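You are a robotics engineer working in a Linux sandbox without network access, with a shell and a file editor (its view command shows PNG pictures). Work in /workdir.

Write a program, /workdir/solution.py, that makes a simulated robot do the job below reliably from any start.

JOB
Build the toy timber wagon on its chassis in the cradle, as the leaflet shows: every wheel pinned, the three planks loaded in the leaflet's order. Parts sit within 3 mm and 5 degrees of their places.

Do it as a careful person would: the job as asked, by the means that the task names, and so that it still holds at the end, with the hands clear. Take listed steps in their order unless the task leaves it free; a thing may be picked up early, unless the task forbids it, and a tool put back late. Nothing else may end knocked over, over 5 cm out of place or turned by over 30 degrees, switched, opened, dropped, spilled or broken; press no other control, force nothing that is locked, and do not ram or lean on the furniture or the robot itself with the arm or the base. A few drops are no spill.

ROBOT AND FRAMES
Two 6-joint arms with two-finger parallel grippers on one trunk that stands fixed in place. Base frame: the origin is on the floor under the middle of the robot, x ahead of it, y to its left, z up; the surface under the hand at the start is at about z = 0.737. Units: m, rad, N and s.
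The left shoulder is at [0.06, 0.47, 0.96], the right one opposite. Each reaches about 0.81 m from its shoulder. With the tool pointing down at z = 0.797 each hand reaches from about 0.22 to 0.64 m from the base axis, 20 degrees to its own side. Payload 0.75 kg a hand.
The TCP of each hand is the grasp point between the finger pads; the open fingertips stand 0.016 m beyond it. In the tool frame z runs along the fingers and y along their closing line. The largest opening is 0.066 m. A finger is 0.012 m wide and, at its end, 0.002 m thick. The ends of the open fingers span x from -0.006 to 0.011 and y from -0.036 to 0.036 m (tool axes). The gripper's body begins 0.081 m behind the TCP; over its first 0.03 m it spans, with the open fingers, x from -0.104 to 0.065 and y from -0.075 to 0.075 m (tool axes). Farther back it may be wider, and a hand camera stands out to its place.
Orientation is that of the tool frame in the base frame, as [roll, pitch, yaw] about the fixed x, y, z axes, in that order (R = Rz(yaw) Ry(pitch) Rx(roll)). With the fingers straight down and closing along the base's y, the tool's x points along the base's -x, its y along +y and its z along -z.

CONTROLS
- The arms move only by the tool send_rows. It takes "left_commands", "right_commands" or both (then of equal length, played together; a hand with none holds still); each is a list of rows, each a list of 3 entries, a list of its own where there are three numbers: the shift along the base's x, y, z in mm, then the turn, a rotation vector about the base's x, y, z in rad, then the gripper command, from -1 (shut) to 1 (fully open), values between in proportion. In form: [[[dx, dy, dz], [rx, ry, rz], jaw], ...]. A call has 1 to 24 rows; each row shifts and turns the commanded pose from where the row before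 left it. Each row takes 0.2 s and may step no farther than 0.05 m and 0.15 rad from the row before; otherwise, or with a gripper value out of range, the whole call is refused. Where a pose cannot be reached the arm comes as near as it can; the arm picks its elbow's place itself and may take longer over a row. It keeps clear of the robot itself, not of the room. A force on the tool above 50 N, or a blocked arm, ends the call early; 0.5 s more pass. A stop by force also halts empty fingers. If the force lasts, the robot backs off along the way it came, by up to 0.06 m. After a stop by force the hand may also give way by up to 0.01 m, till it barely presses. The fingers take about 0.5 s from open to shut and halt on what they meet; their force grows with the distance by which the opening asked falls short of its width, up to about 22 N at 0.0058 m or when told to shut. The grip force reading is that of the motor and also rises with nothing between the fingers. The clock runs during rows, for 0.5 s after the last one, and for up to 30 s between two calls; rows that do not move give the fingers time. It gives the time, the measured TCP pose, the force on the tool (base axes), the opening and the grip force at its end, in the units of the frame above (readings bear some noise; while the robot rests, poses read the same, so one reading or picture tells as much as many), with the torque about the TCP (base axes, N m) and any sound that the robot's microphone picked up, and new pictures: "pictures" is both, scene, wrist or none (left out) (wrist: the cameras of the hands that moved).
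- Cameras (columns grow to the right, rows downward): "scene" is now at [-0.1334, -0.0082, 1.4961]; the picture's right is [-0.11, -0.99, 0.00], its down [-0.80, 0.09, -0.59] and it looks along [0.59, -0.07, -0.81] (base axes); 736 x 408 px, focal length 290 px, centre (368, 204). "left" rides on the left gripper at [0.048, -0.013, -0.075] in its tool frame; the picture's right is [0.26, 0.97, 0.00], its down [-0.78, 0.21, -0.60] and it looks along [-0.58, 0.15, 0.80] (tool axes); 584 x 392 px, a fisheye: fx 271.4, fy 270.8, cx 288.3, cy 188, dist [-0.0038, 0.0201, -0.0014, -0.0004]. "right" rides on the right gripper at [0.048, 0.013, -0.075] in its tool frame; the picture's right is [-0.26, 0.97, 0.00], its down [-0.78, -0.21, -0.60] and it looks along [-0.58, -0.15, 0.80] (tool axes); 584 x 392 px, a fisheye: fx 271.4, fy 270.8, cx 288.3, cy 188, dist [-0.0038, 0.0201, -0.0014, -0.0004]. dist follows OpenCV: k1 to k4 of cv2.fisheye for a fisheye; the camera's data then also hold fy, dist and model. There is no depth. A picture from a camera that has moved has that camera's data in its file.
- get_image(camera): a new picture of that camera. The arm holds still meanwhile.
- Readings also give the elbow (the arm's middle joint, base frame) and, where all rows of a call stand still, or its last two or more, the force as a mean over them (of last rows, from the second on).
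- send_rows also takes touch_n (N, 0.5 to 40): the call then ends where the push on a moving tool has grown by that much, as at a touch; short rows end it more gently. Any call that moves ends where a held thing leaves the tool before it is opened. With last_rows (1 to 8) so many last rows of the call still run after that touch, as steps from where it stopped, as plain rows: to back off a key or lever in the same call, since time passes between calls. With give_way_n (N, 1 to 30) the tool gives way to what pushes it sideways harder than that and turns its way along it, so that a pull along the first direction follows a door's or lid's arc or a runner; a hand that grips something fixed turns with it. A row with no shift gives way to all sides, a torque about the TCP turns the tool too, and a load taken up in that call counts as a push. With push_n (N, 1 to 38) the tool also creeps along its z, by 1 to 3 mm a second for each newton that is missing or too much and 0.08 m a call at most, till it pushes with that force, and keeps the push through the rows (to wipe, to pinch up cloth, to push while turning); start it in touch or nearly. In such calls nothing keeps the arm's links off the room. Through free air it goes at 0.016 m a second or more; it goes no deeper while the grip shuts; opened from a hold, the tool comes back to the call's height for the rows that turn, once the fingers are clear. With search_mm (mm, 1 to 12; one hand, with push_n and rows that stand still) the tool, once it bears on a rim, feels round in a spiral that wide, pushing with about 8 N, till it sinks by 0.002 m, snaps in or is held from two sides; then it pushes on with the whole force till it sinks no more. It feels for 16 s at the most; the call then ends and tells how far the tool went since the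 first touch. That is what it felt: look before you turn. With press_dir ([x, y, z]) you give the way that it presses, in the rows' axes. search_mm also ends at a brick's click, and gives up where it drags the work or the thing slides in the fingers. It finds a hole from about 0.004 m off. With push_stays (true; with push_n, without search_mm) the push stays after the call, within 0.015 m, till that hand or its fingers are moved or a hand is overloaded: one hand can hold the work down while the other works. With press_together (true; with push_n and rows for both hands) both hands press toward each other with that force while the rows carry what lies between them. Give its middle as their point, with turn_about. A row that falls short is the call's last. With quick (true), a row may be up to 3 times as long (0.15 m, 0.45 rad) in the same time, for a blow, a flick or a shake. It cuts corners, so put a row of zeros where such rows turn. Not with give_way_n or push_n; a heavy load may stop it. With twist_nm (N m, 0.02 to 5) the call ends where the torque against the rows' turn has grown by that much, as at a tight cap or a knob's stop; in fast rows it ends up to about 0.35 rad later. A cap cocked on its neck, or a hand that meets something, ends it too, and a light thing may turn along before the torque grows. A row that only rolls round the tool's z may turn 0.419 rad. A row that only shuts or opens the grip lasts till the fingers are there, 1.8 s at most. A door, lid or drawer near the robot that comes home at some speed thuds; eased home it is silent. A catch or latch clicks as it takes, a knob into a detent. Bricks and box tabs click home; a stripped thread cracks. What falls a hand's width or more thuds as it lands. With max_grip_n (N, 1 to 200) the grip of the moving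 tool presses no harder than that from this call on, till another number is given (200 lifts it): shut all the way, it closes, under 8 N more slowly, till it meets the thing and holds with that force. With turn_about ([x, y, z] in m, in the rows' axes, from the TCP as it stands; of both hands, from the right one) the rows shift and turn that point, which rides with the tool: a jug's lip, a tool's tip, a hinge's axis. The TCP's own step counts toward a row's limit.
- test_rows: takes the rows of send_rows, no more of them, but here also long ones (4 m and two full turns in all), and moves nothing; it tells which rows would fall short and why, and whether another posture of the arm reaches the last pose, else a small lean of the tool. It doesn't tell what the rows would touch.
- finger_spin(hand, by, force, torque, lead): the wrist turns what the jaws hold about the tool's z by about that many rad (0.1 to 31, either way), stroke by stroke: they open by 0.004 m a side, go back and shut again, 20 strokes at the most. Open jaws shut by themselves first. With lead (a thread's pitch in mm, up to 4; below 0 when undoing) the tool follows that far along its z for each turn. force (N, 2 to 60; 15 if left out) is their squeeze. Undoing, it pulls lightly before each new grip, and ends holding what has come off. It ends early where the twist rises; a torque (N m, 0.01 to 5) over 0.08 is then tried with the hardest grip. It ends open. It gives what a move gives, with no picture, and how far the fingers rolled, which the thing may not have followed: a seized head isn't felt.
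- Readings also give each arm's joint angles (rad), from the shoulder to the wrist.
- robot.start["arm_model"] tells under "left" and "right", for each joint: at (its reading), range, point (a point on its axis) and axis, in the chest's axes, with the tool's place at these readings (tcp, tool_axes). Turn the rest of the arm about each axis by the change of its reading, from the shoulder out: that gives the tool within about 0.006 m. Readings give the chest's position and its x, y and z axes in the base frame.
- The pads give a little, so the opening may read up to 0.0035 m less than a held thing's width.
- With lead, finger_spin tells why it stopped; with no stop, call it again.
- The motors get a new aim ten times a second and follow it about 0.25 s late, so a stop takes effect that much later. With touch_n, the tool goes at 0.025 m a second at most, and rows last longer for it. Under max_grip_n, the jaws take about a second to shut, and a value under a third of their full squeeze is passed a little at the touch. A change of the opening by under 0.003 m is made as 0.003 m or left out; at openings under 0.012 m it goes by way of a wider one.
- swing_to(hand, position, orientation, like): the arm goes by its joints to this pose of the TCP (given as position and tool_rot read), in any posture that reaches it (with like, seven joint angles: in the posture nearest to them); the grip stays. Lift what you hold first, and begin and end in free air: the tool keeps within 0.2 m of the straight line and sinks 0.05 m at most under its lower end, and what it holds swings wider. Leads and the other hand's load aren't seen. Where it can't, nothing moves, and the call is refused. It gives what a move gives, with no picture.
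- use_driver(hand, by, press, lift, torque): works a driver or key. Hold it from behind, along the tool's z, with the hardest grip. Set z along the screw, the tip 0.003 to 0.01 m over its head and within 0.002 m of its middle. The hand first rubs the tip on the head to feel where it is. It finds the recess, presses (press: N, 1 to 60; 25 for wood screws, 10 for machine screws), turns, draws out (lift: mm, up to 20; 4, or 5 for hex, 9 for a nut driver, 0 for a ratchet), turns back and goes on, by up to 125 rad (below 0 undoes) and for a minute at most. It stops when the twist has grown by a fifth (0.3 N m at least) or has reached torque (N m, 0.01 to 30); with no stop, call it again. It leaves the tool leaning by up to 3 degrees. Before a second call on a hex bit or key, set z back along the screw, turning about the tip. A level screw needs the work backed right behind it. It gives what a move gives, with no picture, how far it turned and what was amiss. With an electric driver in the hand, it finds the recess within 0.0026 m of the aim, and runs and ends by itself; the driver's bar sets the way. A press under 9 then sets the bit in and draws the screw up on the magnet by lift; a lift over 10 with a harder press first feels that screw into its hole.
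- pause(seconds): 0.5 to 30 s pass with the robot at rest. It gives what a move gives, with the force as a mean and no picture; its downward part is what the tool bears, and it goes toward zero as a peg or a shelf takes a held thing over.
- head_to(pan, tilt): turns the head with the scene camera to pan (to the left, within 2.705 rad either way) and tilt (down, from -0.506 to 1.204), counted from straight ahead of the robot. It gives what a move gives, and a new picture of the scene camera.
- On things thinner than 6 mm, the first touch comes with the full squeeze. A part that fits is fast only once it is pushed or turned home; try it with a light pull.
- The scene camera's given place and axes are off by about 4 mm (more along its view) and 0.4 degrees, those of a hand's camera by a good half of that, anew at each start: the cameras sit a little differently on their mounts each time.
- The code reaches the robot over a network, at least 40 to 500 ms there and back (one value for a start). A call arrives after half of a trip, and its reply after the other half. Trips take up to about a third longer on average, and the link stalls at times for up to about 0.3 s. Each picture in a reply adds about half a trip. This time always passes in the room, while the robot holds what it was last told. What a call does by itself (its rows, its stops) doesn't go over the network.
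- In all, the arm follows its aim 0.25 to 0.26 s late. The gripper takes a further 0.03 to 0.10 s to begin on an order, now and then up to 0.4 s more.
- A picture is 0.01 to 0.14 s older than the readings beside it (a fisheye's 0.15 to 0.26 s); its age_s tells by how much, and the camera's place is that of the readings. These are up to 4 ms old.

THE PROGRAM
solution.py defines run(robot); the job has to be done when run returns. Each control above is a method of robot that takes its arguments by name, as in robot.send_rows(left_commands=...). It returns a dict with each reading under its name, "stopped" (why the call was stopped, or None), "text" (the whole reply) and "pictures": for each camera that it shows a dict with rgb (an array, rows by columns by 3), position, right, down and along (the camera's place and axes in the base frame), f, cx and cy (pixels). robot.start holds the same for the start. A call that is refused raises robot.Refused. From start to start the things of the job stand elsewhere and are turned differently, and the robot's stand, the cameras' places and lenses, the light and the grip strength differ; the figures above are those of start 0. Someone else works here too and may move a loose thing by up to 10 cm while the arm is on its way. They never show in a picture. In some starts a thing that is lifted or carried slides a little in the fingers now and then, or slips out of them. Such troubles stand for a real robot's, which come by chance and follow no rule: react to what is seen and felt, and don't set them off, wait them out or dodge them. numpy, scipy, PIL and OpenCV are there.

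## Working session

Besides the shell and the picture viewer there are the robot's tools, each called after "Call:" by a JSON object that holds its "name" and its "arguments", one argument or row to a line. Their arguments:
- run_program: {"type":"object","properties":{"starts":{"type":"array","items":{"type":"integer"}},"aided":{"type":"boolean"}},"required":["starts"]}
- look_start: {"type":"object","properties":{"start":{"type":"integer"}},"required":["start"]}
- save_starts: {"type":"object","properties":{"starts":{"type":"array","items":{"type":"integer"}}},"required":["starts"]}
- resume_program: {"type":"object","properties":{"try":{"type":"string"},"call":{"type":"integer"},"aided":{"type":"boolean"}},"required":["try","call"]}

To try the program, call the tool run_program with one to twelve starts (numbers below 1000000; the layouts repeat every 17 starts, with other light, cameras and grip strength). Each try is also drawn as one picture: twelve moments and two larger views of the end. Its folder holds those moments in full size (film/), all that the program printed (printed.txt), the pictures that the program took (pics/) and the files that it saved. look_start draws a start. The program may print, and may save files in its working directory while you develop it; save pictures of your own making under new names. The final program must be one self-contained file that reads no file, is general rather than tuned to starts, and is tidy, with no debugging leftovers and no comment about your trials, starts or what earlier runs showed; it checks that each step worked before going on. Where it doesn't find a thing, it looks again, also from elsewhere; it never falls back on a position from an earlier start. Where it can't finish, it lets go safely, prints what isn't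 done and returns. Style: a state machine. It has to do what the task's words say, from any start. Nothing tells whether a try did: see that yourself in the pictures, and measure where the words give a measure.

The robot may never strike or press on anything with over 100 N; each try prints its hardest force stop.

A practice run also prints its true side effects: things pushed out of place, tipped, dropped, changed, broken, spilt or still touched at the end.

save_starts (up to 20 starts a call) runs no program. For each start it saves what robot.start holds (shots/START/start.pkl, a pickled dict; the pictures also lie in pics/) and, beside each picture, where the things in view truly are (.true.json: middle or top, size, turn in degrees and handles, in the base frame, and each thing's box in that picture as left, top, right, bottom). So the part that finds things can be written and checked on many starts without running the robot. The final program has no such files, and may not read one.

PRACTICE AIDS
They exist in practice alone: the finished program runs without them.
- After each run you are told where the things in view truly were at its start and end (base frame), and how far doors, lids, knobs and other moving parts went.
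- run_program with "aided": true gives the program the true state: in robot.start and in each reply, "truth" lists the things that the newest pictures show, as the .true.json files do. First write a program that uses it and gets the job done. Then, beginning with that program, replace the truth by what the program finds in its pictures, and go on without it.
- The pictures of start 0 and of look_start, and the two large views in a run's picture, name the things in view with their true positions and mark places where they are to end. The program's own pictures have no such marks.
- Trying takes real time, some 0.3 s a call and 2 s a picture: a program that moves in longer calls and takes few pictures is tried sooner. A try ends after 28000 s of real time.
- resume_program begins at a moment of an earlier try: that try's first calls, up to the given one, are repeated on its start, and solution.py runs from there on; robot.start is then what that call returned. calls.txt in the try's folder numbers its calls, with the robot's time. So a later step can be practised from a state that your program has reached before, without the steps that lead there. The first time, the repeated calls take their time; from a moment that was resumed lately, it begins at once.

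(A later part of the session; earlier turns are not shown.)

```bash
cd /workdir && cat src/30_vision.py src/40_kin.py src/45_site.py
```

```text
# ---------------------------------------------------------------- fitting models to pictures

class View:
    """A picture, its lens and the pose of its camera in the work frame."""

    def __init__(self, picture):
        self.rgb = np.array(picture["rgb"], np.uint8)
        self.focal = np.array([picture["f"], picture.get("fy", picture["f"])])
        self.middle = np.array([picture["cx"], picture["cy"]]) - 0.5
        self.dist = picture["dist"] if picture.get("model") == "fisheye" else None
        axes = np.array([picture["right"], picture["down"], picture["along"]]).T
        self.told = pose(np.array(picture["position"]) * 1000, Rotation.from_matrix(axes).as_matrix())
        self.pose = self.told
        self.riders = []
        self.tint, self.blurs = tint_of(np.float32(self.rgb)), {}

    @property
    def hand(self):
        """The bodies that ride with the camera, in the work frame."""
        return [body.moved(self.pose @ body.pose) for body in self.riders]

    def soft(self, sigma):
        if sigma not in self.blurs:
            self.blurs = {sigma: cv2.GaussianBlur(self.tint, (0, 0), sigma)}
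        return self.blurs[sigma]

    def bend(self, t):
        k, s = self.dist, t * t
        return 1 + s * (k[0] + s * (k[1] + s * (k[2] + s * k[3])))

    def pixels(self, points):
        P = (points - self.pose[:3, 3]) @ self.pose[:3, :3]
        if self.dist is None:
            return self.middle + self.focal * P[..., :2] / np.maximum(P[..., 2:], 1e-3)
        r = norm(P[..., :2]) + 1e-9
        t = np.minimum(np.arctan2(r, P[..., 2]), 1.7)
        return self.middle + self.focal * P[..., :2] * (t * self.bend(t) / r)[..., None]

    def rays(self, pixels):
        xy = (pixels - self.middle) / self.focal
        r = norm(xy)[..., None] + 1e-9
        t = np.arctan(r) if self.dist is None else r / self.bend(r / self.bend(r / self.bend(r)))
        return np.concatenate([xy / r * np.sin(t), np.cos(t)], -1) @ self.pose[:3, :3].T

    def on_level(self, pixels, z):
        rays = self.rays(pixels)
        return self.pose[:3, 3] + rays * ((z - self.pose[2, 3]) / np.minimum(rays[..., 2], -1e-3))[..., None]

    def shows(self, pixels, margin=4):
        size = np.array(self.rgb.shape[1::-1])
        inside = ((pixels > margin) & (pixels < size - 1 - margin)).all(-1)
        return inside if self.dist is None else inside & (norm(pixels - self.middle) < LENS_CIRCLE - margin)


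def sample(image, pixels):
    grid = np.asarray(pixels, np.float32)
    if not grid.size:
        return np.zeros(grid.shape[:-1] + image.shape[2:], np.float32)
    if grid.ndim == 2:
        return sample(image, grid[None])[0]
    return np.float32(cv2.remap(image, grid, None, cv2.INTER_LINEAR, borderMode=cv2.BORDER_REPLICATE))


def cast(eye, rays, bodies):
    """What each ray meets first: its distance, paint, surface normal and the number of the body."""
    depth, normal = np.full(len(rays), np.inf), np.zeros((len(rays), 3))
    paint, owner = np.full(len(rays), PAINT["room"]), np.full(len(rays), -1)
    for number, body in enumerate(bodies):
        start, local = apply(inv(body.pose), eye), rays @ body.pose[:3, :3]
        for solid in body.solids:
            to = solid.centre - start
            graze = to @ to - solid.radius ** 2
            near = np.flatnonzero(local @ to > (np.sqrt(graze) if graze > 0 else -np.inf))
            if len(near):
                t, n = solid.hit(start, local[near])
                first = t < depth[near]
                i = near[first]
                depth[i], normal[i] = t[first], n[first] @ body.pose[:3, :3].T
                paint[i], owner[i] = PAINT[solid.paint], number
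    return depth, paint, normal, owner


class Edges:
    """Points on the edges of some bodies that a view should show, with the step in colour at each.

    How bright an upright face is depends on the light, so the step is foreseen for two lightings.
    """

    def __init__(self, view, bodies, others, spacing=4.0):
        eye, self.view = view.pose[:3, 3], view
        points, tangents = [], []
        for body in bodies:
            start = apply(inv(body.pose), eye)
            for solid in body.solids:
                step = spacing * max(norm(solid.centre - start), solid.radius) / view.focal[0]
                P, D = map(np.concatenate, zip(*solid.outline(start, step)))
                points.append(apply(body.pose, P))
                tangents.append(D @ body.pose[:3, :3].T)
        P, D = np.vstack(points), np.vstack(tangents)
        keep = view.shows(view.pixels(P))
        P, D = P[keep], D[keep]
        uv, far = view.pixels(P), norm(P - eye)
        across = unit(view.pixels(P + 0.05 * D) - uv)[:, ::-1] * (1, -1)
        rays = view.rays((uv + np.array([-0.6, 0.6, -2.5, 2.5])[:, None, None] * across).reshape(-1, 2))
        found = cast(eye, np.vstack([rays, unit(P - eye)]), list(bodies) + list(others) + view.hand)
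        depth, paint, normal, owner = (a.reshape(5, len(P), *a.shape[1:]) for a in found)
        crease = paint[0] == paint[1]
        step = TINTS[paint[1]] - TINTS[paint[0]]
        step[:, 0] += 0.5 * (np.maximum(normal[1, :, 2], 0) - np.maximum(normal[0, :, 2], 0))
        mine = (owner[:2] >= 0) & (owner[:2] < len(bodies))
        keep = mine.any(0) & (depth[4] > far - 1.5) & (paint[:4] != PAINT["robot"]).all(0)
        keep &= ~crease | ((abs(step[:, 0]) > 0.2) & ((normal[0] * normal[1]).sum(1) < 0.5))
        keep &= (paint[:2] != PAINT["room"]).all(0) & ((paint[0] == paint[2]) | (paint[1] == paint[3]))
        trust = np.clip(norm(step * TINT_WEIGHT) / 0.35, 0.3, 1) * np.where(crease, 0.7, 1)
        self.points, self.across, self.trust = P[keep], across[keep], trust[keep]
        self.zoom, self.outward = view.focal[0] / far[keep], (1.0 * mine[0] - mine[1])[keep]
        doubt = np.where(crease, 0.25, 0.5) * (1 - np.clip(normal[:2, :, 2].min(0), 0, 1))
        steps = (step + np.multiply.outer((-doubt, doubt), X))[:, keep] * TINT_WEIGHT
        self.probes = np.float32(unit(steps) * TINT_WEIGHT / np.clip(norm(steps), 0.2, 0.7)[..., None])

    def slopes(self, frame):
        """How the points move in the picture under a small twist of the frame that carries them, and under a swell."""
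        uv = self.view.pixels(self.points)
        axes, arm = frame[:3, :3].T, self.points - frame[:3, 3]
        moves = [(a, 1e-2) for a in axes] + [(np.cross(a, arm), 1e-4) for a in axes]
        swell = self.across * (self.zoom * self.outward)[:, None]
        return uv, np.stack([(self.view.pixels(self.points + m * e) - uv) / e for m, e in moves] + [swell], -1)

    def agreement(self, uv, width, pick=slice(None)):
        """How well the expected steps show at these sets of pixels, from 0 to 1."""
        image, reach = self.view.soft(max(0.5 * width, 0.7)), width * self.across[pick]
        step = sample(image, uv + reach) - sample(image, uv - reach)
        fit = np.maximum(*[np.einsum("...ni,ni->...n", step, probe[pick]) for probe in self.probes])
        return np.clip(fit, -0.3, 0.8) @ self.trust[pick] / (0.8 * self.trust[pick].sum())

    def match(self, uv, reach):
        """The distance across each edge to the step in the picture that fits it, and a weight for it."""
        t = np.arange(-reach - 2, reach + 2.01, 0.5)
        line = uv[:, None] + t[:, None] * self.across[:, None]
        beside = self.across[:, None, ::-1] * (1, -1)
        rgb, tint = (sum(sample(im, line + k * beside) for k in (-1, 0, 1)) / 3
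                     for im in (self.view.rgb, self.view.tint))
        slope = norm(rgb[:, 4:] + rgb[:, 3:-1] - rgb[:, 1:-3] - rgb[:, :-4])
        fit = np.einsum("nti,kni->knt", tint[:, 6:] - tint[:, :-6], self.probes).max(0)
        before, here, after, t = slope[:, :-2], slope[:, 1:-1], slope[:, 2:], t[3:-3]
        sharp = 0.25 * np.clip((here - 20) / 40, 0, 1) * (fit > -0.03)
        merit = np.clip(fit + sharp, 0, 0.9) * (here >= before) * (here > after) * (here > 9)
        i, j = np.arange(len(uv)), (merit * np.exp(-0.7 * (t / reach) ** 2)).argmax(1)
        bow = np.minimum(before[i, j] - 2 * here[i, j] + after[i, j], -1e-6)
        offset = t[j] + np.clip(0.25 * (before[i, j] - after[i, j]) / bow, -0.25, 0.25)
        return offset, self.trust * np.clip((merit[i, j] - 0.08) / 0.2, 0, 1)


class Fit:
    """Moves a group of bodies rigidly until their edges lie on those in the views.

    The spread says how far the group may be off (mm and degrees) along and about the axes of the frame, and the
    swell how much thicker or thinner the light may make it look. The result is the motion, the share of the edges
    that were found, and for each axis the share of those that tell the place along it.
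    """

    def __init__(self, views, bodies, others, frame, spread, spacing=4.0, swell=0.001):
        self.views, self.bodies, self.others, self.frame, self.spacing = views, bodies, others, frame, spacing
        self.spread = np.r_[spread, swell] * (1, 1, 1, DEG, DEG, DEG, 1)
        self.twist, self.support = np.zeros(7), np.zeros(3)
        self.found = self.count = self.missing = self.score = 0.0

    @property
    def motion(self):
        return self.frame @ from_twist(self.twist[:6]) @ inv(self.frame)

    def edges(self, spacing):
        motion = self.motion
        sets = [Edges(v, [b.moved(motion @ b.pose) for b in self.bodies], self.others, spacing) for v in self.views]
        pivot = pose(apply(self.frame, self.twist[:3]), self.frame[:3, :3])
        return [(e, *e.slopes(pivot)) for e in sets if len(e.points) > 5]

    def advance(self, d):
        self.twist = np.r_[self.twist[:3] + d[:3], rotvec(rot(d[3:6]) @ rot(self.twist[3:6])), self.twist[6] + d[6]]

    def search(self, tries=500):
        """Finds the rough place by drawing twists, ever closer around the best ones."""
        sets, mean, cov = self.edges(1.5 * self.spacing), np.zeros(7), np.diag(self.spread ** 2)
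        if not sets:
            return self
        picks = [RNG.permutation(len(uv))[:260] for _, uv, _ in sets]
        for _ in range(10):
            blur = np.sqrt(np.median(np.einsum("nij,jk,nik->n", sets[0][2], cov, sets[0][2])))
            width = min((1.5, 2.5, 4.0, 7.0), key=lambda w: abs(np.log(w / (0.45 * blur + 0.1))))
            d = RNG.multivariate_normal(mean, cov, tries)
            d[0] = mean
            score = np.mean([e.agreement(uv[i] + np.moveaxis(J[i] @ d.T, 2, 0), width, i)
                             for (e, uv, J), i in zip(sets, picks)], 0)
            best = d[np.argsort(0.004 * (((d + self.twist) / self.spread) ** 2).sum(1) - score)[:tries // 25]]
            mean = best[:len(best) // 2].mean(0)
            cov = 0.85 * (best - mean).T @ (best - mean) / len(best) + 0.15 * cov
            if blur < 2:
                break
        self.advance(mean)
        return self

    def refine(self, reaches=(5, 2.5)):
        """Least squares on the distances between the model's edges and the picture's."""
        for reach in reaches:
            sets, d = self.edges(self.spacing), np.zeros(7)
            if not sets:
                self.found = self.count = 0
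                return self
            A = np.vstack([np.einsum("ni,nij->nj", e.across, J) for e, _, J in sets])
            for band in (reach, 0.6 * reach):
                offset, weight = map(np.concatenate, zip(*[e.match(uv + J @ d, reach) for e, uv, J in sets]))
                offset += A @ d
                for _ in range(5):
                    w = weight / (1 + ((offset - A @ d) / (0.6 * band)) ** 2) ** 2
                    H = (A.T * w) @ A + np.diag(self.spread ** -2)
                    d = np.linalg.solve(H, (A.T * w) @ offset - self.twist / self.spread ** 2)
            trust, zoom = map(np.concatenate, zip(*[(e.trust, e.zoom) for e, _, _ in sets]))
            good = (abs(offset - A @ d) < np.maximum(1.2, 0.6 * zoom)) * weight
            self.count, self.missing, self.found = good.sum(), (trust - good).sum(), good.sum() / trust.sum()
            self.support = good @ A[:, :3] ** 2 / (trust @ A[:, :3] ** 2 + 1)
            self.score = np.mean([e.agreement(uv + J @ d, 1.5) for e, uv, J in sets])
            self.advance(d)
        return self


# ---------------------------------------------------------------- the arms' kinematics

JOINTS = [0, 1, 3, 4, 5, 6]


def spin(axis, a):
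    """Rotations about the y (1) or z (2) axis by an array of angles."""
    i, j = (axis + 1) % 3, (axis + 2) % 3
    R = np.zeros(np.shape(a) + (3, 3))
    R[..., axis, axis] = 1
    R[..., i, i] = R[..., j, j] = np.cos(a)
    R[..., j, i], R[..., i, j] = np.sin(a), -np.sin(a)
    return R


class Chain:
    """Waist, shoulder, elbow and a ball wrist. With all angles zero the arm points straight up."""
    AXES = (2, 1, 1, 2, 1, 2)

    def __init__(self, model, chest):
        T, points, axes = pose(np.array(chest) * 1000), [], []
        for j in JOINTS:
            point, axis = np.array(model["point"][j]) * 1000, unit(np.array(model["axis"][j]))
            points.append(apply(T, point))
            axes.append(T[:3, :3] @ axis)
            T = T @ about(point, rot(-axis * model["at"][j]))
        self.signs = np.array([np.sign(axis[i]) for axis, i in zip(axes, self.AXES)])
        self.low, self.high = np.sort(np.array(model["range"])[JOINTS] * self.signs[:, None]).T
        self.shoulder, self.upper = points[1], (points[2] - points[1]) * (1, 0, 1)
        self.fore = norm(points[4] - points[2])
        self.hand = norm(apply(T, np.array(model["tcp"]) * 1000) - points[4])

    def links(self, q):
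        """The rotation after each joint, and the places of the elbow, the wrist and the TCP."""
        R = list(itertools.accumulate((spin(axis, q[..., j]) for j, axis in enumerate(self.AXES)), np.matmul))
        elbow = self.shoulder + R[1] @ self.upper
        wrist = elbow + R[2][..., 2] * self.fore
        return R, elbow, wrist, wrist + R[5][..., 2] * self.hand

    def forward(self, q):
        R, _, _, tcp = self.links(q)
        T = np.zeros(q.shape[:-1] + (4, 4))
        T[..., :3, :3], T[..., :3, 3], T[..., 3, 3] = R[5], tcp, 1
        return T

    def jacobian(self, q, link=2):
        """How the joints move the elbow (0), the wrist (1) or the TCP (2)."""
        R, *points = self.links(q)
        axes = np.array([r[:, i] for r, i in zip(R, self.AXES)]) * (np.arange(6) < (2, 3, 6)[link])[:, None]
        pivots = np.array([self.shoulder] * 2 + [points[0]] + [points[1]] * 3)
        return np.vstack([np.cross(axes, points[link] - pivots).T, axes.T])

    def inverse(self, T):
        """Joint angles for tool poses, elbow up and wrist bent forward, and the reach left to spare."""
        to = T[..., :3, 3] - T[..., :3, 2] * self.hand - self.shoulder
        upper, far = norm(self.upper), norm(to)
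        crank = np.arctan2(self.upper[0], self.upper[2])
        bend = np.arccos(np.clip((far ** 2 - upper ** 2 - self.fore ** 2) / (2 * upper * self.fore), -1, 1))
        lean = np.arccos(to[..., 2] / far) - np.arctan2(self.fore * np.sin(bend), upper + self.fore * np.cos(bend))
        waist = np.arctan2(to[..., 1], to[..., 0])
        W = np.swapaxes(spin(2, waist) @ spin(1, lean + bend), -1, -2) @ T[..., :3, :3]
        q = np.stack([waist, lean - crank, bend + crank, np.arctan2(W[..., 1, 2], W[..., 0, 2]),
                      np.arccos(np.clip(W[..., 2, 2], -1, 1)), np.arctan2(W[..., 2, 1], -W[..., 2, 0])], -1)
        return q, upper + self.fore - far

    def spare(self, q):
        bend = np.maximum(q[..., 2] - np.arctan2(self.upper[0], self.upper[2]), 0)
        return (norm(self.upper) + self.fore) * (1 - np.cos(bend / 2))

    def read(self, reply, side):
        """The joint angles of a reply, sharpened by the TCP's position, which is given more finely."""
        q = np.array(reply[side + "_joint angles"])[JOINTS] * self.signs
        T = self.forward(q)
        R = Rotation.from_euler("xyz", reply[side + "_tool_rot"]).as_matrix()
        miss = np.r_[np.array(reply[side + "_position"]) * 1000 - T[:3, 3], rotvec(R @ T[:3, :3].T)]
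        weight = np.array([1e-2, 1e-2, 1e-2, 1, 1, 1])
        J = self.jacobian(q) * weight[:, None]
        return q + np.linalg.solve(J.T @ J + np.eye(6), J.T @ (miss * weight))


# ---------------------------------------------------------------- what is known of the workplace

class Setback(Exception):
    """A step did not work out."""


class Site:
    """The jig's place in the base frame, and everything on and around it in the work frame."""

    def __init__(self, frame, scale):
        self.set_up(frame, scale)

    def set_up(self, frame, scale):
        self.frame, self.first_frame, self.scale = frame, frame, scale
        self.jig, self.chassis = Body("jig", jig_solids(scale), pose()), Body("chassis", chassis_solids(scale), pose())
        self.seats, self.parts = kit(scale)

    def room(self):
        base = inv(self.frame)
        return [Body("room", room_solids(self.scale), base @ self.first_frame), Body("stand", stand_solids(), base)]

    def known(self, *but):
        return [b for b in [self.jig, self.chassis] + self.parts if b.pose is not None and b not in but]

    def scene(self, *but):
        return self.known(*but) + self.room()

    def wagon(self):
        return [self.chassis] + [seat.part for seat in self.seats if seat.part]

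    def loose(self, kind=None):
        return [part for part in self.parts if part.pose is not None and not part.seat and kind in (None, part.kind)]

    def lost(self, kind=None):
        return [part for part in self.parts if part.pose is None and kind in (None, part.kind)]

    def empty(self, kind=None):
        return [seat for seat in self.seats if not seat.part and kind in (None, seat.kind)]

    def home(self, seat):
        return self.chassis.pose @ seat.place

    def offset(self, seat, place):
        """How far the nose of a part at some place is beside a seat's axis, and how far it still has to go."""
        kind, home = seat.kind, self.home(seat)
        noses = np.array([(k * 0.5 * kind.half[0] * (not kind.round), 0, -kind.half[2]) for k in (1, -1)])
        moves = apply(inv(home) @ kind.aligned(place, home), noses) - noses
        return norm(moves[:, :2]).max(), moves[:, 2].mean()

    def entered(self, seat, place):
        aside, height = self.offset(seat, place)
        return aside < 2.5 and -4 < height < seat.depth - seat.chamfer - 1.2


class Relief:
    """A height map of the workplace, which tells how near points come to the bodies in it."""
    CORNER, SPAN = np.array([-520, -660]), np.array([860, 1320])

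    def __init__(self, bodies, cell=1, radii=(0, 1, 2, 3, 5, 8, 12, 17)):
        self.cell, self.size = cell, self.SPAN // cell
        height = np.full(self.size, -100, np.float32)
        for body in bodies:
            for solid in body.solids:
                eye = apply(body.pose, solid.centre) + 1e5 * Z
                start = apply(inv(body.pose), eye)
                rim = self.cells(apply(body.pose, np.vstack([points for points, _ in solid.outline(start, 3)])))
                (i0, j0), (i1, j1) = rim.min(0), rim.max(0) + 1
                grid = np.moveaxis(np.mgrid[i0:i1, j0:j1, 0:1], 0, -1).reshape(-1, 3) * cell + (*self.CORNER, 0)
                rays = unit(grid - eye)
                top = eye[2] + rays[:, 2] * solid.hit(start, rays @ body.pose[:3, :3])[0]
                height[i0:i1, j0:j1] = np.maximum(height[i0:i1, j0:j1], top.reshape(i1 - i0, -1))
        self.layers = np.zeros((*self.size, len(radii)), np.float16)
        for layer, more in enumerate(np.diff((0,) + radii) // cell):
            height = cv2.dilate(height, cv2.getStructuringElement(cv2.MORPH_ELLIPSE, (2 * more + 1,) * 2))
            self.layers[..., layer] = height
        self.beside = np.float32(np.add(radii, (0,) + radii[:-1]) / 2)

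    def cells(self, points):
        return np.clip(np.rint((points[..., :2] - self.CORNER) / self.cell).astype(int), 0, self.size - 1)

    def above(self, points):
        """How high the points lie over everything within each of the radii."""
        cells = self.cells(points)
        return points[..., 2:].astype(np.float32) - self.layers[cells[..., 0], cells[..., 1]]

    def clearance(self, points):
        return np.sqrt((np.maximum(self.above(points), 0) ** 2 + self.beside ** 2).min(-1))
```

```bash
cd /workdir && cat src/50_arm.py src/60_survey.py src/65_find.py
```

```text
# ---------------------------------------------------------------- moving an arm

@functools.cache
def hand_skin(side, gap):
    """Points all over the left (1) or right (-1) hand, in the tool frame."""
    return np.vstack([solid.skin((15, 25, 4)) for solid in finger_solids(gap)]
                     + [solid.skin((15, 15, 15)) for solid in palm_solids(gap) + housing_solids(-side)])


class Arm:
    """One arm: where its hand is in the work frame, what it holds, and how it is moved.

    The joints are soft: to move, each has to be led by its sag and by its friction.
    """
    GIVE = 1e-3 / np.array([80, 240, 220, 70, 115, 25])
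    WEIGHTS = (3.7, 5.2, 3.1)
    FRICTION, LOAD_FRICTION = np.array([4.9, 2.8, 5.4, 1.9, 1.2, 2.9]) * 1e-3, np.array([0, 0.52, 0.16, 0, 0.2, 0])

    def __init__(self, robot, side, site):
        self.robot, self.side, self.site, self.sign = robot, side, site, 1 if side == "left" else -1
        self.chain = Chain(robot.start["arm_model"][side], robot.start["chest position"])
        self.offsets, self.fix, self.trim = np.zeros(6), np.zeros(6), np.zeros(3)
        self.jaw = WIDEST
        self.held = self.in_hand = self.watched_at = self.other = None
        self.parked = np.array([0.15 * self.sign, -0.25, 1.85, 0, 1.45, 0])
        self.note(robot.start)
        self.command, self.anchored = self.chain.forward(self.q), False
        self.mount = inv(self.command) @ View(robot.start["pictures"][side]).told

    def note(self, reply):
        self.reply, self.q = reply, self.chain.read(reply, self.side)
        self.gap = reply[self.side + "_finger_gap"] * 1000
        force = reply.get(self.side + "_mean force") or reply[self.side + "_ft_force"]
        self.force = np.array(force) @ self.site.frame[:3, :3]

    @property
    def tool(self):
        return self.tool_at(self.q)

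    @property
    def load(self):
        """The pose of the part in the hand."""
        return self.tool @ self.in_hand

    def tool_at(self, q):
        T = inv(self.site.frame) @ self.chain.forward(q + self.offsets)
        T[..., :3, 3], T[..., :3, :3] = T[..., :3, 3] + self.fix[:3], rot(self.fix[3:]) @ T[..., :3, :3]
        return T

    def seen_at(self, tool):
        """Takes note of where the tool was seen to be. More than the arm can be off means that the board has slid."""
        def error():
            self.fix = np.zeros(6)
            return np.r_[(tool - self.tool)[:3, 3], rotvec(tool[:3, :3] @ self.tool[:3, :3].T)]

        limit = np.array([2, 2, np.inf, np.inf, np.inf, 0.7 * DEG])
        slide = error() - np.clip(error(), -limit, limit)
        self.site.frame = self.site.frame @ inv(pose(slide[:3]) @ about(self.tool[:3, 3], rot(slide[3:])))
        self.fix = error()

    def joints_for(self, tool):
        """The joint readings at which the tool has these poses, and the reach left to spare."""
        T = tool.copy()
        T[..., :3, 3], T[..., :3, :3] = T[..., :3, 3] - self.fix[:3], rot(-self.fix[3:]) @ T[..., :3, :3]
        q, spare = self.chain.inverse(self.site.frame @ T)
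        q = q - self.offsets
        return q, np.minimum(spare, self.chain.spare(q))

    def strain(self, tool):
        """How awkward these tool poses are for the arm; endless where it cannot work in them."""
        q, spare = self.joints_for(tool)
        wrist = self.chain.links(q)[2] - self.chain.shoulder
        room = np.minimum(q - self.chain.low, self.chain.high - q)
        return (2 * ramp(spare, 75, 10) + ramp(q[..., 4], 0.65, 0.28) + ramp(q[..., 4], 1.5, 1.95)
                + ramp(room[..., [3, 5]].min(-1), 0.7, 0.25) + ramp(room[..., 1], 0.15, 0.03)
                + ramp(norm(wrist[..., :2]), 230, 150) + 0.02 * (q[..., 3] ** 2 + q[..., 5] ** 2))

    def burden(self, q):
        """The sag of each joint under the arm's weight, and the lead that overcomes its friction."""
        sag = self.GIVE * sum(weight * self.chain.jacobian(q, link)[2] for link, weight in enumerate(self.WEIGHTS))
        return sag, self.FRICTION + self.LOAD_FRICTION * abs(sag)

    def rows(self, path, pushes):
        """Rows that lead the joints along a path, pressing with a force (N, in the work frame) at each point."""
        sag, friction = self.burden(self.q)
        slack = np.clip((self.chain.inverse(pose(-self.trim) @ self.command)[0] - self.q - sag) / friction, -1, 1)
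        commands = []
        for last, q, push in zip([self.q, *path], path, pushes):
            (sag, friction), slack = self.burden(q), np.clip(slack + (q - last) / 0.0015, -1, 1)
            torque = self.chain.jacobian(q)[:3].T @ self.site.frame[:3, :3] @ push
            commands.append(q + sag + slack * friction + self.GIVE * torque)
        rows = []
        for goal in pose(self.trim) @ self.chain.forward(np.array(commands)):
            twist = rotvec(goal[:3, :3] @ self.command[:3, :3].T)
            count = int(max(norm((goal - self.command)[:3, 3]) / 49, norm(twist) / 0.147)) + 1
            for left in range(count, 0, -1):
                shift, step = np.round((goal - self.command)[:3, 3] / left, 1), np.round(twist / count, 4)
                self.command = pose(self.command[:3, 3] + shift, rot(step) @ self.command[:3, :3])
                rows.append([shift.tolist(), step.tolist(), self.jaw / WIDEST * 2 - 1])
        return rows

    def still(self, count):
        return [[[0, 0, 0], [0, 0, 0], self.jaw / WIDEST * 2 - 1]] * count

    def follow(self, path, free=True, push=ORIGIN):
        """Moves along a joint path and then presses. What a free move misses by is partly made up for in the next."""
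        shares = np.linspace(0, 1, int(norm(push) / 3 + 1.9))[1:]
        pushes = np.outer(np.r_[np.zeros(len(path)), shares], push)
        play({self: self.rows([*path] + [path[-1]] * len(shares), pushes) + self.still(1)})
        if free and self.anchored:
            miss = (self.chain.forward(path[-1]) - self.chain.forward(self.q))[:3, 3]
            self.trim = np.clip(0.9 * self.trim + 0.35 * miss, -5, 5)

    def straight(self, goals, pace):
        """A joint path that takes the tool straight from goal to goal, by some mm a row."""
        poses, here = [], self.tool
        for goal in goals:
            n = int(max(norm(goal[:3, 3] - here[:3, 3]), 150 * norm(rotvec(inv(here) @ goal))) / pace) + 1
            poses += [blend(here, goal, (i + 1) / n) for i in range(n)]
            here = goal
        path, spare = self.joints_for(np.array(poses))
        if spare.min() < 1 or abs(np.diff(np.vstack([self.q, path]), axis=0)).max() > 0.6:
            raise Setback(f"the {self.side} arm cannot go straight there")
        return path

    def move(self, *goals, pace=8, free=True, push=ORIGIN):
        self.follow(self.straight(goals, pace), free, push)

    def reach(self, goal, tolerance, free=True):
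        """Moves to a pose, and again while it misses by more than the tolerance along the tool's axes."""
        for _ in range(3):
            self.move(goal, pace=5, free=free)
            if (abs((inv(self.tool) @ goal)[:3, 3]) < tolerance).all():
                break

    def raised(self, q, lift):
        """Joints that put the TCP higher by the arm alone, so that it never runs out of reach."""
        for _ in range(int(lift / 10) + 1):
            J = self.chain.jacobian(q)[:3, :3]
            q = q + np.r_[np.linalg.solve(J.T @ J + 100 * np.eye(3), J[2] * lift / (int(lift / 10) + 1)), ORIGIN]
        return q

    def travel(self, goal, alone=True):
        """Goes to a tool pose by the joints, over everything that is in the way. The other arm makes room first."""
        if alone:
            self.other.rest()
        self.fix = np.zeros(6)
        target, points = self.joints_for(goal)[0], hand_skin(self.sign, round(max(self.gap, self.jaw)))
        if self.held:
            points = np.vstack([points, apply(self.in_hand, self.held.kind.hull)])
        relief = Relief(self.site.scene(), 4, (16,))
        steps = norm((target - self.q) * (17, 15, 11, 8, 9, 8)) * (1.3 if self.held else 1)
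        way = self.q + np.outer(ease(int(steps) + 3), target - self.q)
        for lift in range(0, 240, 15):
            path = np.array([self.raised(q, lift) for q in way])
            if relief.above(apply(self.tool_at(path), points)).min() > 10:
                break
        heights = np.linspace(0, lift, lift // 25 + 2)[:-1] if lift else []
        self.follow([self.raised(self.q, h) for h in heights[1:]] + list(path)
                    + [self.raised(target, h) for h in heights[::-1]])
        if not self.anchored:
            self.swing(self.command)

    def grip(self, opening):
        self.jaw = float(np.clip(opening, 0, WIDEST))
        play({self: self.still(4)})

    def rest(self):
        """Takes the arm out of the way."""
        if abs(self.q - self.parked).max() > 0.15:
            self.travel(self.tool_at(self.parked), alone=False)

    def swing(self, goal):
        """Goes to a pose in the base frame. This makes the commanded pose known, which the rows only add to."""
        like = np.insert(self.chain.inverse(goal)[0] * self.chain.signs, 2, 0)
        with contextlib.suppress(self.robot.Refused):
            self.note(self.robot.swing_to(hand=self.side, position=(goal[:3, 3] / 1000).tolist(), like=like.tolist(),
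                                          orientation=Rotation.from_matrix(goal[:3, :3]).as_euler("xyz").tolist()))
            self.command, self.anchored = goal, True

    def picture(self):
        view = View(self.robot.get_image(camera=self.side)["pictures"][self.side])
        view.pose = self.tool @ self.mount
        view.riders = [Body("hand", finger_solids(self.gap, grow=0.3) + palm_solids(self.gap), inv(self.mount))]
        if self.held:
            view.riders.append(self.held.moved(inv(self.mount) @ self.in_hand))
        return view


def ease(count):
    return (1 - np.cos(np.linspace(0, np.pi, count))) / 2


def play(rows, **options):
    """Sends rows to one arm or to both."""
    count = max(map(len, rows.values()))
    rows = {arm: own + arm.still(count - len(own)) for arm, own in rows.items()}
    for part in np.array_split(np.arange(count), -(-count // 24)):
        commands = {arm.side + "_commands": [own[i] for i in part] for arm, own in rows.items()}
        reply = next(iter(rows)).robot.send_rows(**commands, **options)
        for arm in rows:
            arm.note(reply)
            if reply["stopped"]:
                arm.command = arm.chain.forward(arm.q + arm.burden(arm.q)[0])
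                arm.anchored = arm.other.anchored = False
        if reply["stopped"]:
            raise Setback(reply["stopped"])


# ---------------------------------------------------------------- finding the jig and calibrating the arms

BOARD_LEVEL, USUAL_SCALE = 749, 0.965


def rough_site(view):
    """The jig as the scene camera shows it, or None. The blue chassis gives the first guess."""
    base_pose, tint = view.told, view.soft(1.5)
    view.pose = base_pose
    ground = view.on_level(np.moveaxis(np.indices(tint.shape[:2])[::-1], 0, -1), BOARD_LEVEL + 55)
    near = (abs(ground[..., 0] - 520) < 330) & (abs(ground[..., 1]) < 450)
    blue = tint[..., 2] - tint[..., 1]
    count, _, stats, centres = cv2.connectedComponentsWithStats(np.uint8(near & (blue > 0.5 * (blue * near).max())))
    best = None
    for blob in 1 + np.argsort(-stats[1:, cv2.CC_STAT_AREA])[:2]:
        view.pose = base_pose
        middle = view.on_level(centres[blob], BOARD_LEVEL + 55)
        for yaw in range(-24, 25, 8):
            site = Site(pose(middle) @ turn(Z, yaw) @ pose((-18, 0, -55)), USUAL_SCALE)
            view.pose = inv(site.frame) @ base_pose
            for spread in ((12, 8, 15, 0.2, 0.2, 5), (6, 3, 10, 0.2, 0.2, 1)):
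                fit = Fit([view], site.known(), site.room(), pose(), spread, 3).search().refine((3, 2))
                view.pose = inv(fit.motion) @ view.pose
            if fit.found > 0.45 and (best is None or fit.score > best[0]):
                best = fit.score, base_pose @ inv(view.pose)
        if best:
            eye, frame = base_pose[:3, 3], best[1]
            stretch = (BOARD_LEVEL - eye[2]) / (frame[2, 3] - eye[2])
            return Site(level(eye + (frame[:3, 3] - eye) * stretch, heading(frame)), USUAL_SCALE * stretch)
    return None


def heading(T):
    return np.arctan2(T[1, 0], T[0, 0])


def level(point, yaw):
    return pose(point, rot(yaw * Z))


def locate(site, view, pivot, spreads, *but):
    """Corrects the pose of a view by the known things in it."""
    for shift, tilt in spreads:
        fit = Fit([view], site.known(*but), site.room() + [b for b in but if b.pose is not None], pivot,
                  [shift] * 3 + [tilt] * 3).search().refine()
        view.pose = inv(fit.motion) @ view.pose
    return fit


def viewpoint(arm, target, distance, tilt=0, lean=0, roll=0):
    """The cost and the pose of a hand whose camera has the target between the open fingertips."""
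    way, scene = target - apply(inv(arm.site.frame), arm.chain.shoulder), arm.site.scene()
    eye, ahead = arm.mount[:3, 3], unit(FINGERTIP - arm.mount[:3, 3])
    changes = np.array(list(itertools.product(range(-40, 80, 5), (1, 0.5, 0), (0, 45, 100))))
    poses = np.array([level(target, np.arctan2(way[1], way[0])) @ turn(Y, 180 - tilt - more) @ turn(X, lean * share)
                      @ turn(Z, roll * share) @ pose(-eye - ahead * (distance + back)) for more, share, back in changes])
    room = Relief(scene, 4, (16,)).above(apply(poses, hand_skin(arm.sign, WIDEST))).min((1, 2))
    cost = arm.strain(poses) + (changes[:, 0] / 40) ** 2 + 1 - changes[:, 1] + changes[:, 2] / 50 + ramp(room, 35, 10)
    return cost.min(), poses[cost.argmin()]


def measure_mount(arm, views):
    """Where the camera sits on the hand, from the outline of the fingers."""
    wide = (-3000, 3000)
    backdrop = palm_solids(arm.gap) + box("board", wide, wide, (200, 210)) + box("board", (-300, -290), wide, wide)
    fingers, copies = Body("fingers", finger_solids(arm.gap, "finger"), pose()), [copy.copy(view) for view in views]
    for view in copies:
        view.pose, view.riders = arm.mount, []
    fit = Fit(copies, [fingers], [Body("backdrop", backdrop, pose())], arm.mount, (2, 2, 2, 0.25, 0.25, 0.25), 2)
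    return inv(fit.motion) @ arm.mount if fit.search().refine((4, 2, 2)).found > 0.3 else arm.mount


def calibrate(site, arms, sightings, rough):
    """The jig's pose and scale and the joints' offsets that best explain where the hand cameras were seen."""
    def misses(x):
        out = [(x - guess) / spread]
        for arm, q, camera in sightings:
            seen = level(x[:3], x[3]) @ pose(camera[:3, 3] * x[4], camera[:3, :3]) @ inv(arm.mount)
            told = arm.chain.forward(q + x[5:].reshape(2, 6)[arms.index(arm)])
            out.append(to_twist(inv(told) @ seen) / np.repeat([1.3, 0.3 * DEG], 3))
        return np.concatenate(out)

    guess = np.r_[rough[:3, 3], heading(rough), USUAL_SCALE, np.zeros(12)]
    spread = np.r_[20, 20, 20, 2 * DEG, 0.04, np.tile((0.7, 1, 1.5, 2.5, 2.5, 2.5), 2) * DEG]
    result = least_squares(misses, guess, x_scale=spread, loss="soft_l1", f_scale=2)
    site.set_up(level(result.x[:3], result.x[3]), result.x[4])
    for arm, offsets in zip(arms, result.x[5:].reshape(2, 6)):
        arm.offsets = offsets


def survey(site, arms):
    """Tours the jig with both hand cameras, calibrates on the way, and gives the views."""
    stops = (((-20, 130), 380, -10, 0, 0), ((-120, 50), 290, 5, 20, 30), ((70, 170), 290, 0, -20, -35),
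             ((50, 360), 300, -20, 10, 20), ((-110, 330), 300, -25, -15, -25), ((-60, 220), 240, 15, 25, -10))
    sightings, views, rough = [], [], site.frame
    for arm in arms:
        for (x, y), distance, tilt, lean, roll in stops:
            cost, goal = viewpoint(arm, x * X + y * arm.sign * Y, distance, tilt, lean * arm.sign, roll * arm.sign)
            if cost == np.inf:
                continue
            arm.travel(goal)
            view = arm.picture()
            guess = view.pose
            for first in ((7, 3), (12, 5), (20, 7)):
                view.pose = guess
                fit = locate(site, view, arm.tool, (first, (4, 1.5)))
                if fit.found > 0.5 and fit.count > 60:
                    sightings.append((arm, arm.q, pose(view.pose[:3, 3] / site.scale, view.pose[:3, :3])))
                    views.append(view)
                    calibrate(site, arms, sightings, rough)
                    break
        own = [view for view, sighting in zip(views, sightings) if sighting[0] is arm]
        if len(own) < 3:
            raise Setback(f"the {arm.side} hand's camera did not find the jig")
        arm.mount = measure_mount(arm, own)
    calibrate(site, arms, sightings, rough)
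    for view, (_, _, camera) in zip(views, sightings):
        view.pose = pose(camera[:3, 3] * site.scale, camera[:3, :3])
    return views


# ---------------------------------------------------------------- finding loose parts

class Stain:
    """Where a view shows the paint of a kind of part in front of the known things.

    The bench tints what lies on it, so there every change of colour counts.
    """

    def __init__(self, view, bodies, kind):
        rows, columns = view.tint.shape[:2]
        pixels = np.moveaxis(np.mgrid[0:rows:2, 0:columns:2][::-1], 0, -1) + 0.5
        depth, paint, _, _ = cast(view.pose[:3, 3], view.rays(pixels.reshape(-1, 2)), bodies + view.hand)
        paint[~view.shows(pixels).ravel()] = PAINT["robot"]
        self.depth, paint = (a.reshape(pixels.shape[:2]).repeat(2, 0).repeat(2, 1)
                             for a in (np.float32(np.minimum(depth, 1e4)), np.uint8(paint)))
        self.view, tint = view, view.soft(0.7)
        seen = {p: np.median(tint[paint == p], 0) for p in np.flatnonzero(np.bincount(paint.ravel()) > 150)}
        lit = TINTS + seen.get(PAINT["board"], TINTS[PAINT["board"]]) - TINTS[PAINT["board"]]
        behind = np.array([seen.get(p, own) for p, own in enumerate(lit)])
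        contrast = self.weighed(lit[PAINT[kind.paint]] - behind)
        telling = (norm(contrast) > 0.15) & np.isin(list(PAINT), ("board", "fixture", "blue"))
        telling[PAINT["bench"]], on_bench = True, norm((tint - behind[PAINT["bench"]]) * TINT_WEIGHT) / 0.55
        around = [near(paint, np.ones((5, 5))) for near in (cv2.erode, cv2.dilate)] + [paint]
        self.telling = np.float32(telling[around].all(0))
        shares = [np.where(p == PAINT["bench"], on_bench, self.share(self.weighed(tint - behind[p]), contrast[p], p))
                  for p in around]
        width = int(3.5 * np.median(kind.half) * view.focal[0] / np.percentile(self.depth[paint > PAINT["finger"]], 5))
        narrow = cv2.morphologyEx(np.float32(shares).min(0) * self.telling, cv2.MORPH_TOPHAT, np.ones((width, width)))
        self.like = np.clip(3 * narrow - 0.6, 0, 1)

    @staticmethod
    def weighed(change):
        """A change of tint, with less weight on darkening, which a shadow may cause."""
        return np.concatenate([change[..., :1] * np.where(change[..., :1] > 0, 0.7, 0.25), change[..., 1:]], -1)

    @staticmethod
    def share(change, contrast, backdrop):
        """How much of the contrast shows in a change of tint. Mere brightness only tells on the even board."""
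        toward, hue = (np.maximum((change[..., i:] * unit(contrast[..., i:])).sum(-1), 0) for i in (0, 1))
        glare = np.maximum(change[..., 0] - 0.1, 0) * (backdrop == PAINT["board"]) + (contrast[..., 0] < 0)
        share = np.minimum(toward / np.clip(norm(contrast), 0.2, 0.5), (hue + glare) / 0.14)
        return share * np.clip(5 * toward / (norm(change) + 1e-6) - 1.7, 0, 1)

    def blobs(self, kind):
        """The middles of the stains that are large enough, a little in front of their backdrop."""
        mask = cv2.morphologyEx(np.uint8(self.like > 0.5), cv2.MORPH_OPEN, np.ones((3, 3)))
        scale = self.depth / self.view.focal[0] * (self.depth < 480)
        thick = cv2.distanceTransform(mask, cv2.DIST_L2, 3) * scale
        count, labels = cv2.connectedComponents(mask)
        areas = np.bincount(labels.ravel(), scale.ravel() ** 2)
        for label in 1 + np.flatnonzero(areas[1:] > 0.3 * np.prod(np.sort(kind.half)[1:])):
            row, column = np.unravel_index((thick * (labels == label)).argmax(), mask.shape)
            if thick[row, column] > 0.4 * kind.half.min():
                ray = self.view.rays(np.array([column, row]))
                yield self.view.pose[:3, 3] + ray * (self.depth[row, column] - 1.5 * kind.half.min())

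    def covers(self, points):
        """For each point, whether it shows in a stain (1), beside the stains (-1) or not at all (0)."""
        pixels = self.view.pixels(points)
        shown = self.view.shows(pixels) & (sample(self.depth, pixels) > norm(points - self.view.pose[:3, 3]) - 3)
        return (2 * sample(self.like, pixels) - 1) * sample(self.telling, pixels) * shown


def settle(site, views, kind, place, spread, *but):
    """Fits a part to the views, starting from a pose, with a spread in the work frame's axes."""
    fit = Fit(views, [Part(kind, place)], site.scene(*but), pose(place[:3, 3]), spread, 2.5).search(250).refine((3, 2))
    return fit.motion @ place, fit


class Finder:
    """Looks for parts of one kind that are not accounted for."""

    def __init__(self, site, kind, views):
        self.site, self.kind = site, kind
        self.stains = [Stain(view, site.scene(), kind) for view in views]
        self.ground, self.props = Relief([site.jig] + site.room(), 1, (0,)), Relief(site.scene(), 2, (2,))
        self.core = kind.hull[np.linspace(0, len(kind.hull) - 1, 48).astype(int)] * (1 - 1 / kind.half)

    def vote(self, spot):
        """How well the views agree that something of the kind's thickness is near a spot, and where."""
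        half = self.kind.half.min()
        centres = spot + RNG.normal(0, 0.6 * half, (30, 3))
        covers = np.array([stain.covers(centres[:, None] + 0.5 * half * np.vstack([X, Y, Z, -X, -Y, -Z]))
                           / norm(spot - stain.view.pose[:3, 3]) ** 2 for stain in self.stains])
        votes = covers.sum((0, 2)) / (abs(covers).sum((0, 2)) + 3 / 250 ** 2)
        return votes.max(), centres[votes.argmax()]

    def spots(self):
        votes, spots = [self.vote(spot) for stain in self.stains for spot in stain.blobs(self.kind)], []
        for vote, spot in sorted(votes, key=first, reverse=True):
            if vote > 0.2 and all(norm(spot - other) > 0.5 * self.kind.half.max() for other in spots):
                spots.append(spot)
        return spots[:10]

    def guesses(self, stains, spot):
        """Poses near a spot that keep within the stains, lying in each of the usual ways or leaning freely."""
        seeds = [(turn(Z, yaw) @ rest)[:3, :3] for rest in self.kind.rests for yaw in (0, 90, 180, 270)]
        free = np.repeat(np.arange(len(seeds) + 12) >= len(seeds), 64)
        poses = np.repeat([pose(R=R) for R in [*seeds, *Rotation.create_group("T").as_matrix()]], 64, 0)
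        poses[:, :3, 3] = spot - np.einsum("nij,nj->ni", poses[:, :3, :3], RNG.choice(self.core, len(poses)) * 0.7)
        for step in 0.73 ** np.arange(9):
            jolt = RNG.normal(0, step, (len(poses), 6)) * (np.arange(len(poses)) % 64 > 0)[:, None]
            jolt[:, 3:5] *= free[:, None]
            poses[:, :3, :3] = Rotation.from_rotvec(0.45 * jolt[:, 3:]).as_matrix() @ poses[:, :3, :3]
            poses[:, :3, 3] += jolt[:, :3] * (2 + self.kind.half.max() / 10)
            gap = self.ground.above(apply(poses, self.core)).min((1, 2)) - 1
            poses[:, 2, 3] -= np.where(free, np.minimum(gap, 0), gap)
            cover = self.cover(stains, poses)
            best = np.argsort((0.01 * free * np.maximum(gap, 0) - cover).reshape(-1, 64))[:, :4]
            best = np.tile(best + np.arange(0, len(poses), 64)[:, None], 16).ravel()
            poses, cover = poses[best], cover[best]
        lodgings = sorted(self.lodgings(spot), key=lambda place: -self.cover(stains, place[None])[0])[:1]
        poses, free = np.array([*poses[::64], *lodgings]), np.r_[free[::64], [True] * len(lodgings)]
        return sorted(zip(self.cover(stains, poses) - 0.08 * free, poses, free), key=first, reverse=True)

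    def lodgings(self, spot):
        """Poses near a spot in the jig's stands or on the way into a seat."""
        places = self.kind.berths + [self.site.home(seat) @ pose(height * Z) for seat in self.site.empty(self.kind)
                                     for height in np.arange(0, seat.depth, 5)]
        return [place for place in places if norm(place[:3, 3] - spot) < self.kind.half.max() + 15]

    def cover(self, stains, poses):
        covers = np.array([stain.covers(apply(poses, self.core)) for stain in stains])
        return covers.mean(2).sum(0) / (abs(covers).mean(2).sum(0).max() + 0.1)

    def hover(self, place):
        """How far a part would have to fall or topple to rest on something."""
        points = apply(place, self.core)
        around = (points - points.mean(0)) * (1, 1, 0)
        return self.props.above(points[around @ unit(around[points[:, 2].argmin()]) < 5]).min()

    def identify(self, spot):
        """How surely a part lies at a spot, from 0 to 1, and its pose."""
        near = spot + RNG.normal(0, 0.2 * self.kind.half.max(), (40, 3)) * (1, 1, 0)
        stains = sorted(self.stains, key=lambda s: -abs(s.covers(near)).mean() / norm(spot - s.view.pose[:3, 3]))[:3]
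        best, tried = (0.0, pose(spot)), []
        for cover, place, free in self.guesses(stains, spot):
            if cover > 0.25 and len(tried) < 6 and all(self.kind.apart(place, other) > 4 for other in tried):
                tried.append(place)
                spread = (2, 2, 2, 8, 8, 8) if free else (2.5, 2.5, 0.5, 0.1, 0.1, 8)
                place, fit = settle(self.site, [stain.view for stain in stains], self.kind, place, spread)
                sure = fit.found * fit.count / (fit.count + 8) * min(1, 0.7 + 0.5 * self.cover(stains, place[None])[0])
                best = max(best, (sure - np.clip(0.025 * self.hover(place), 0.05 * free, 0.3), place), key=first)
        return best

    def candidates(self):
        return sorted(map(self.identify, self.spots()), key=first, reverse=True)
```

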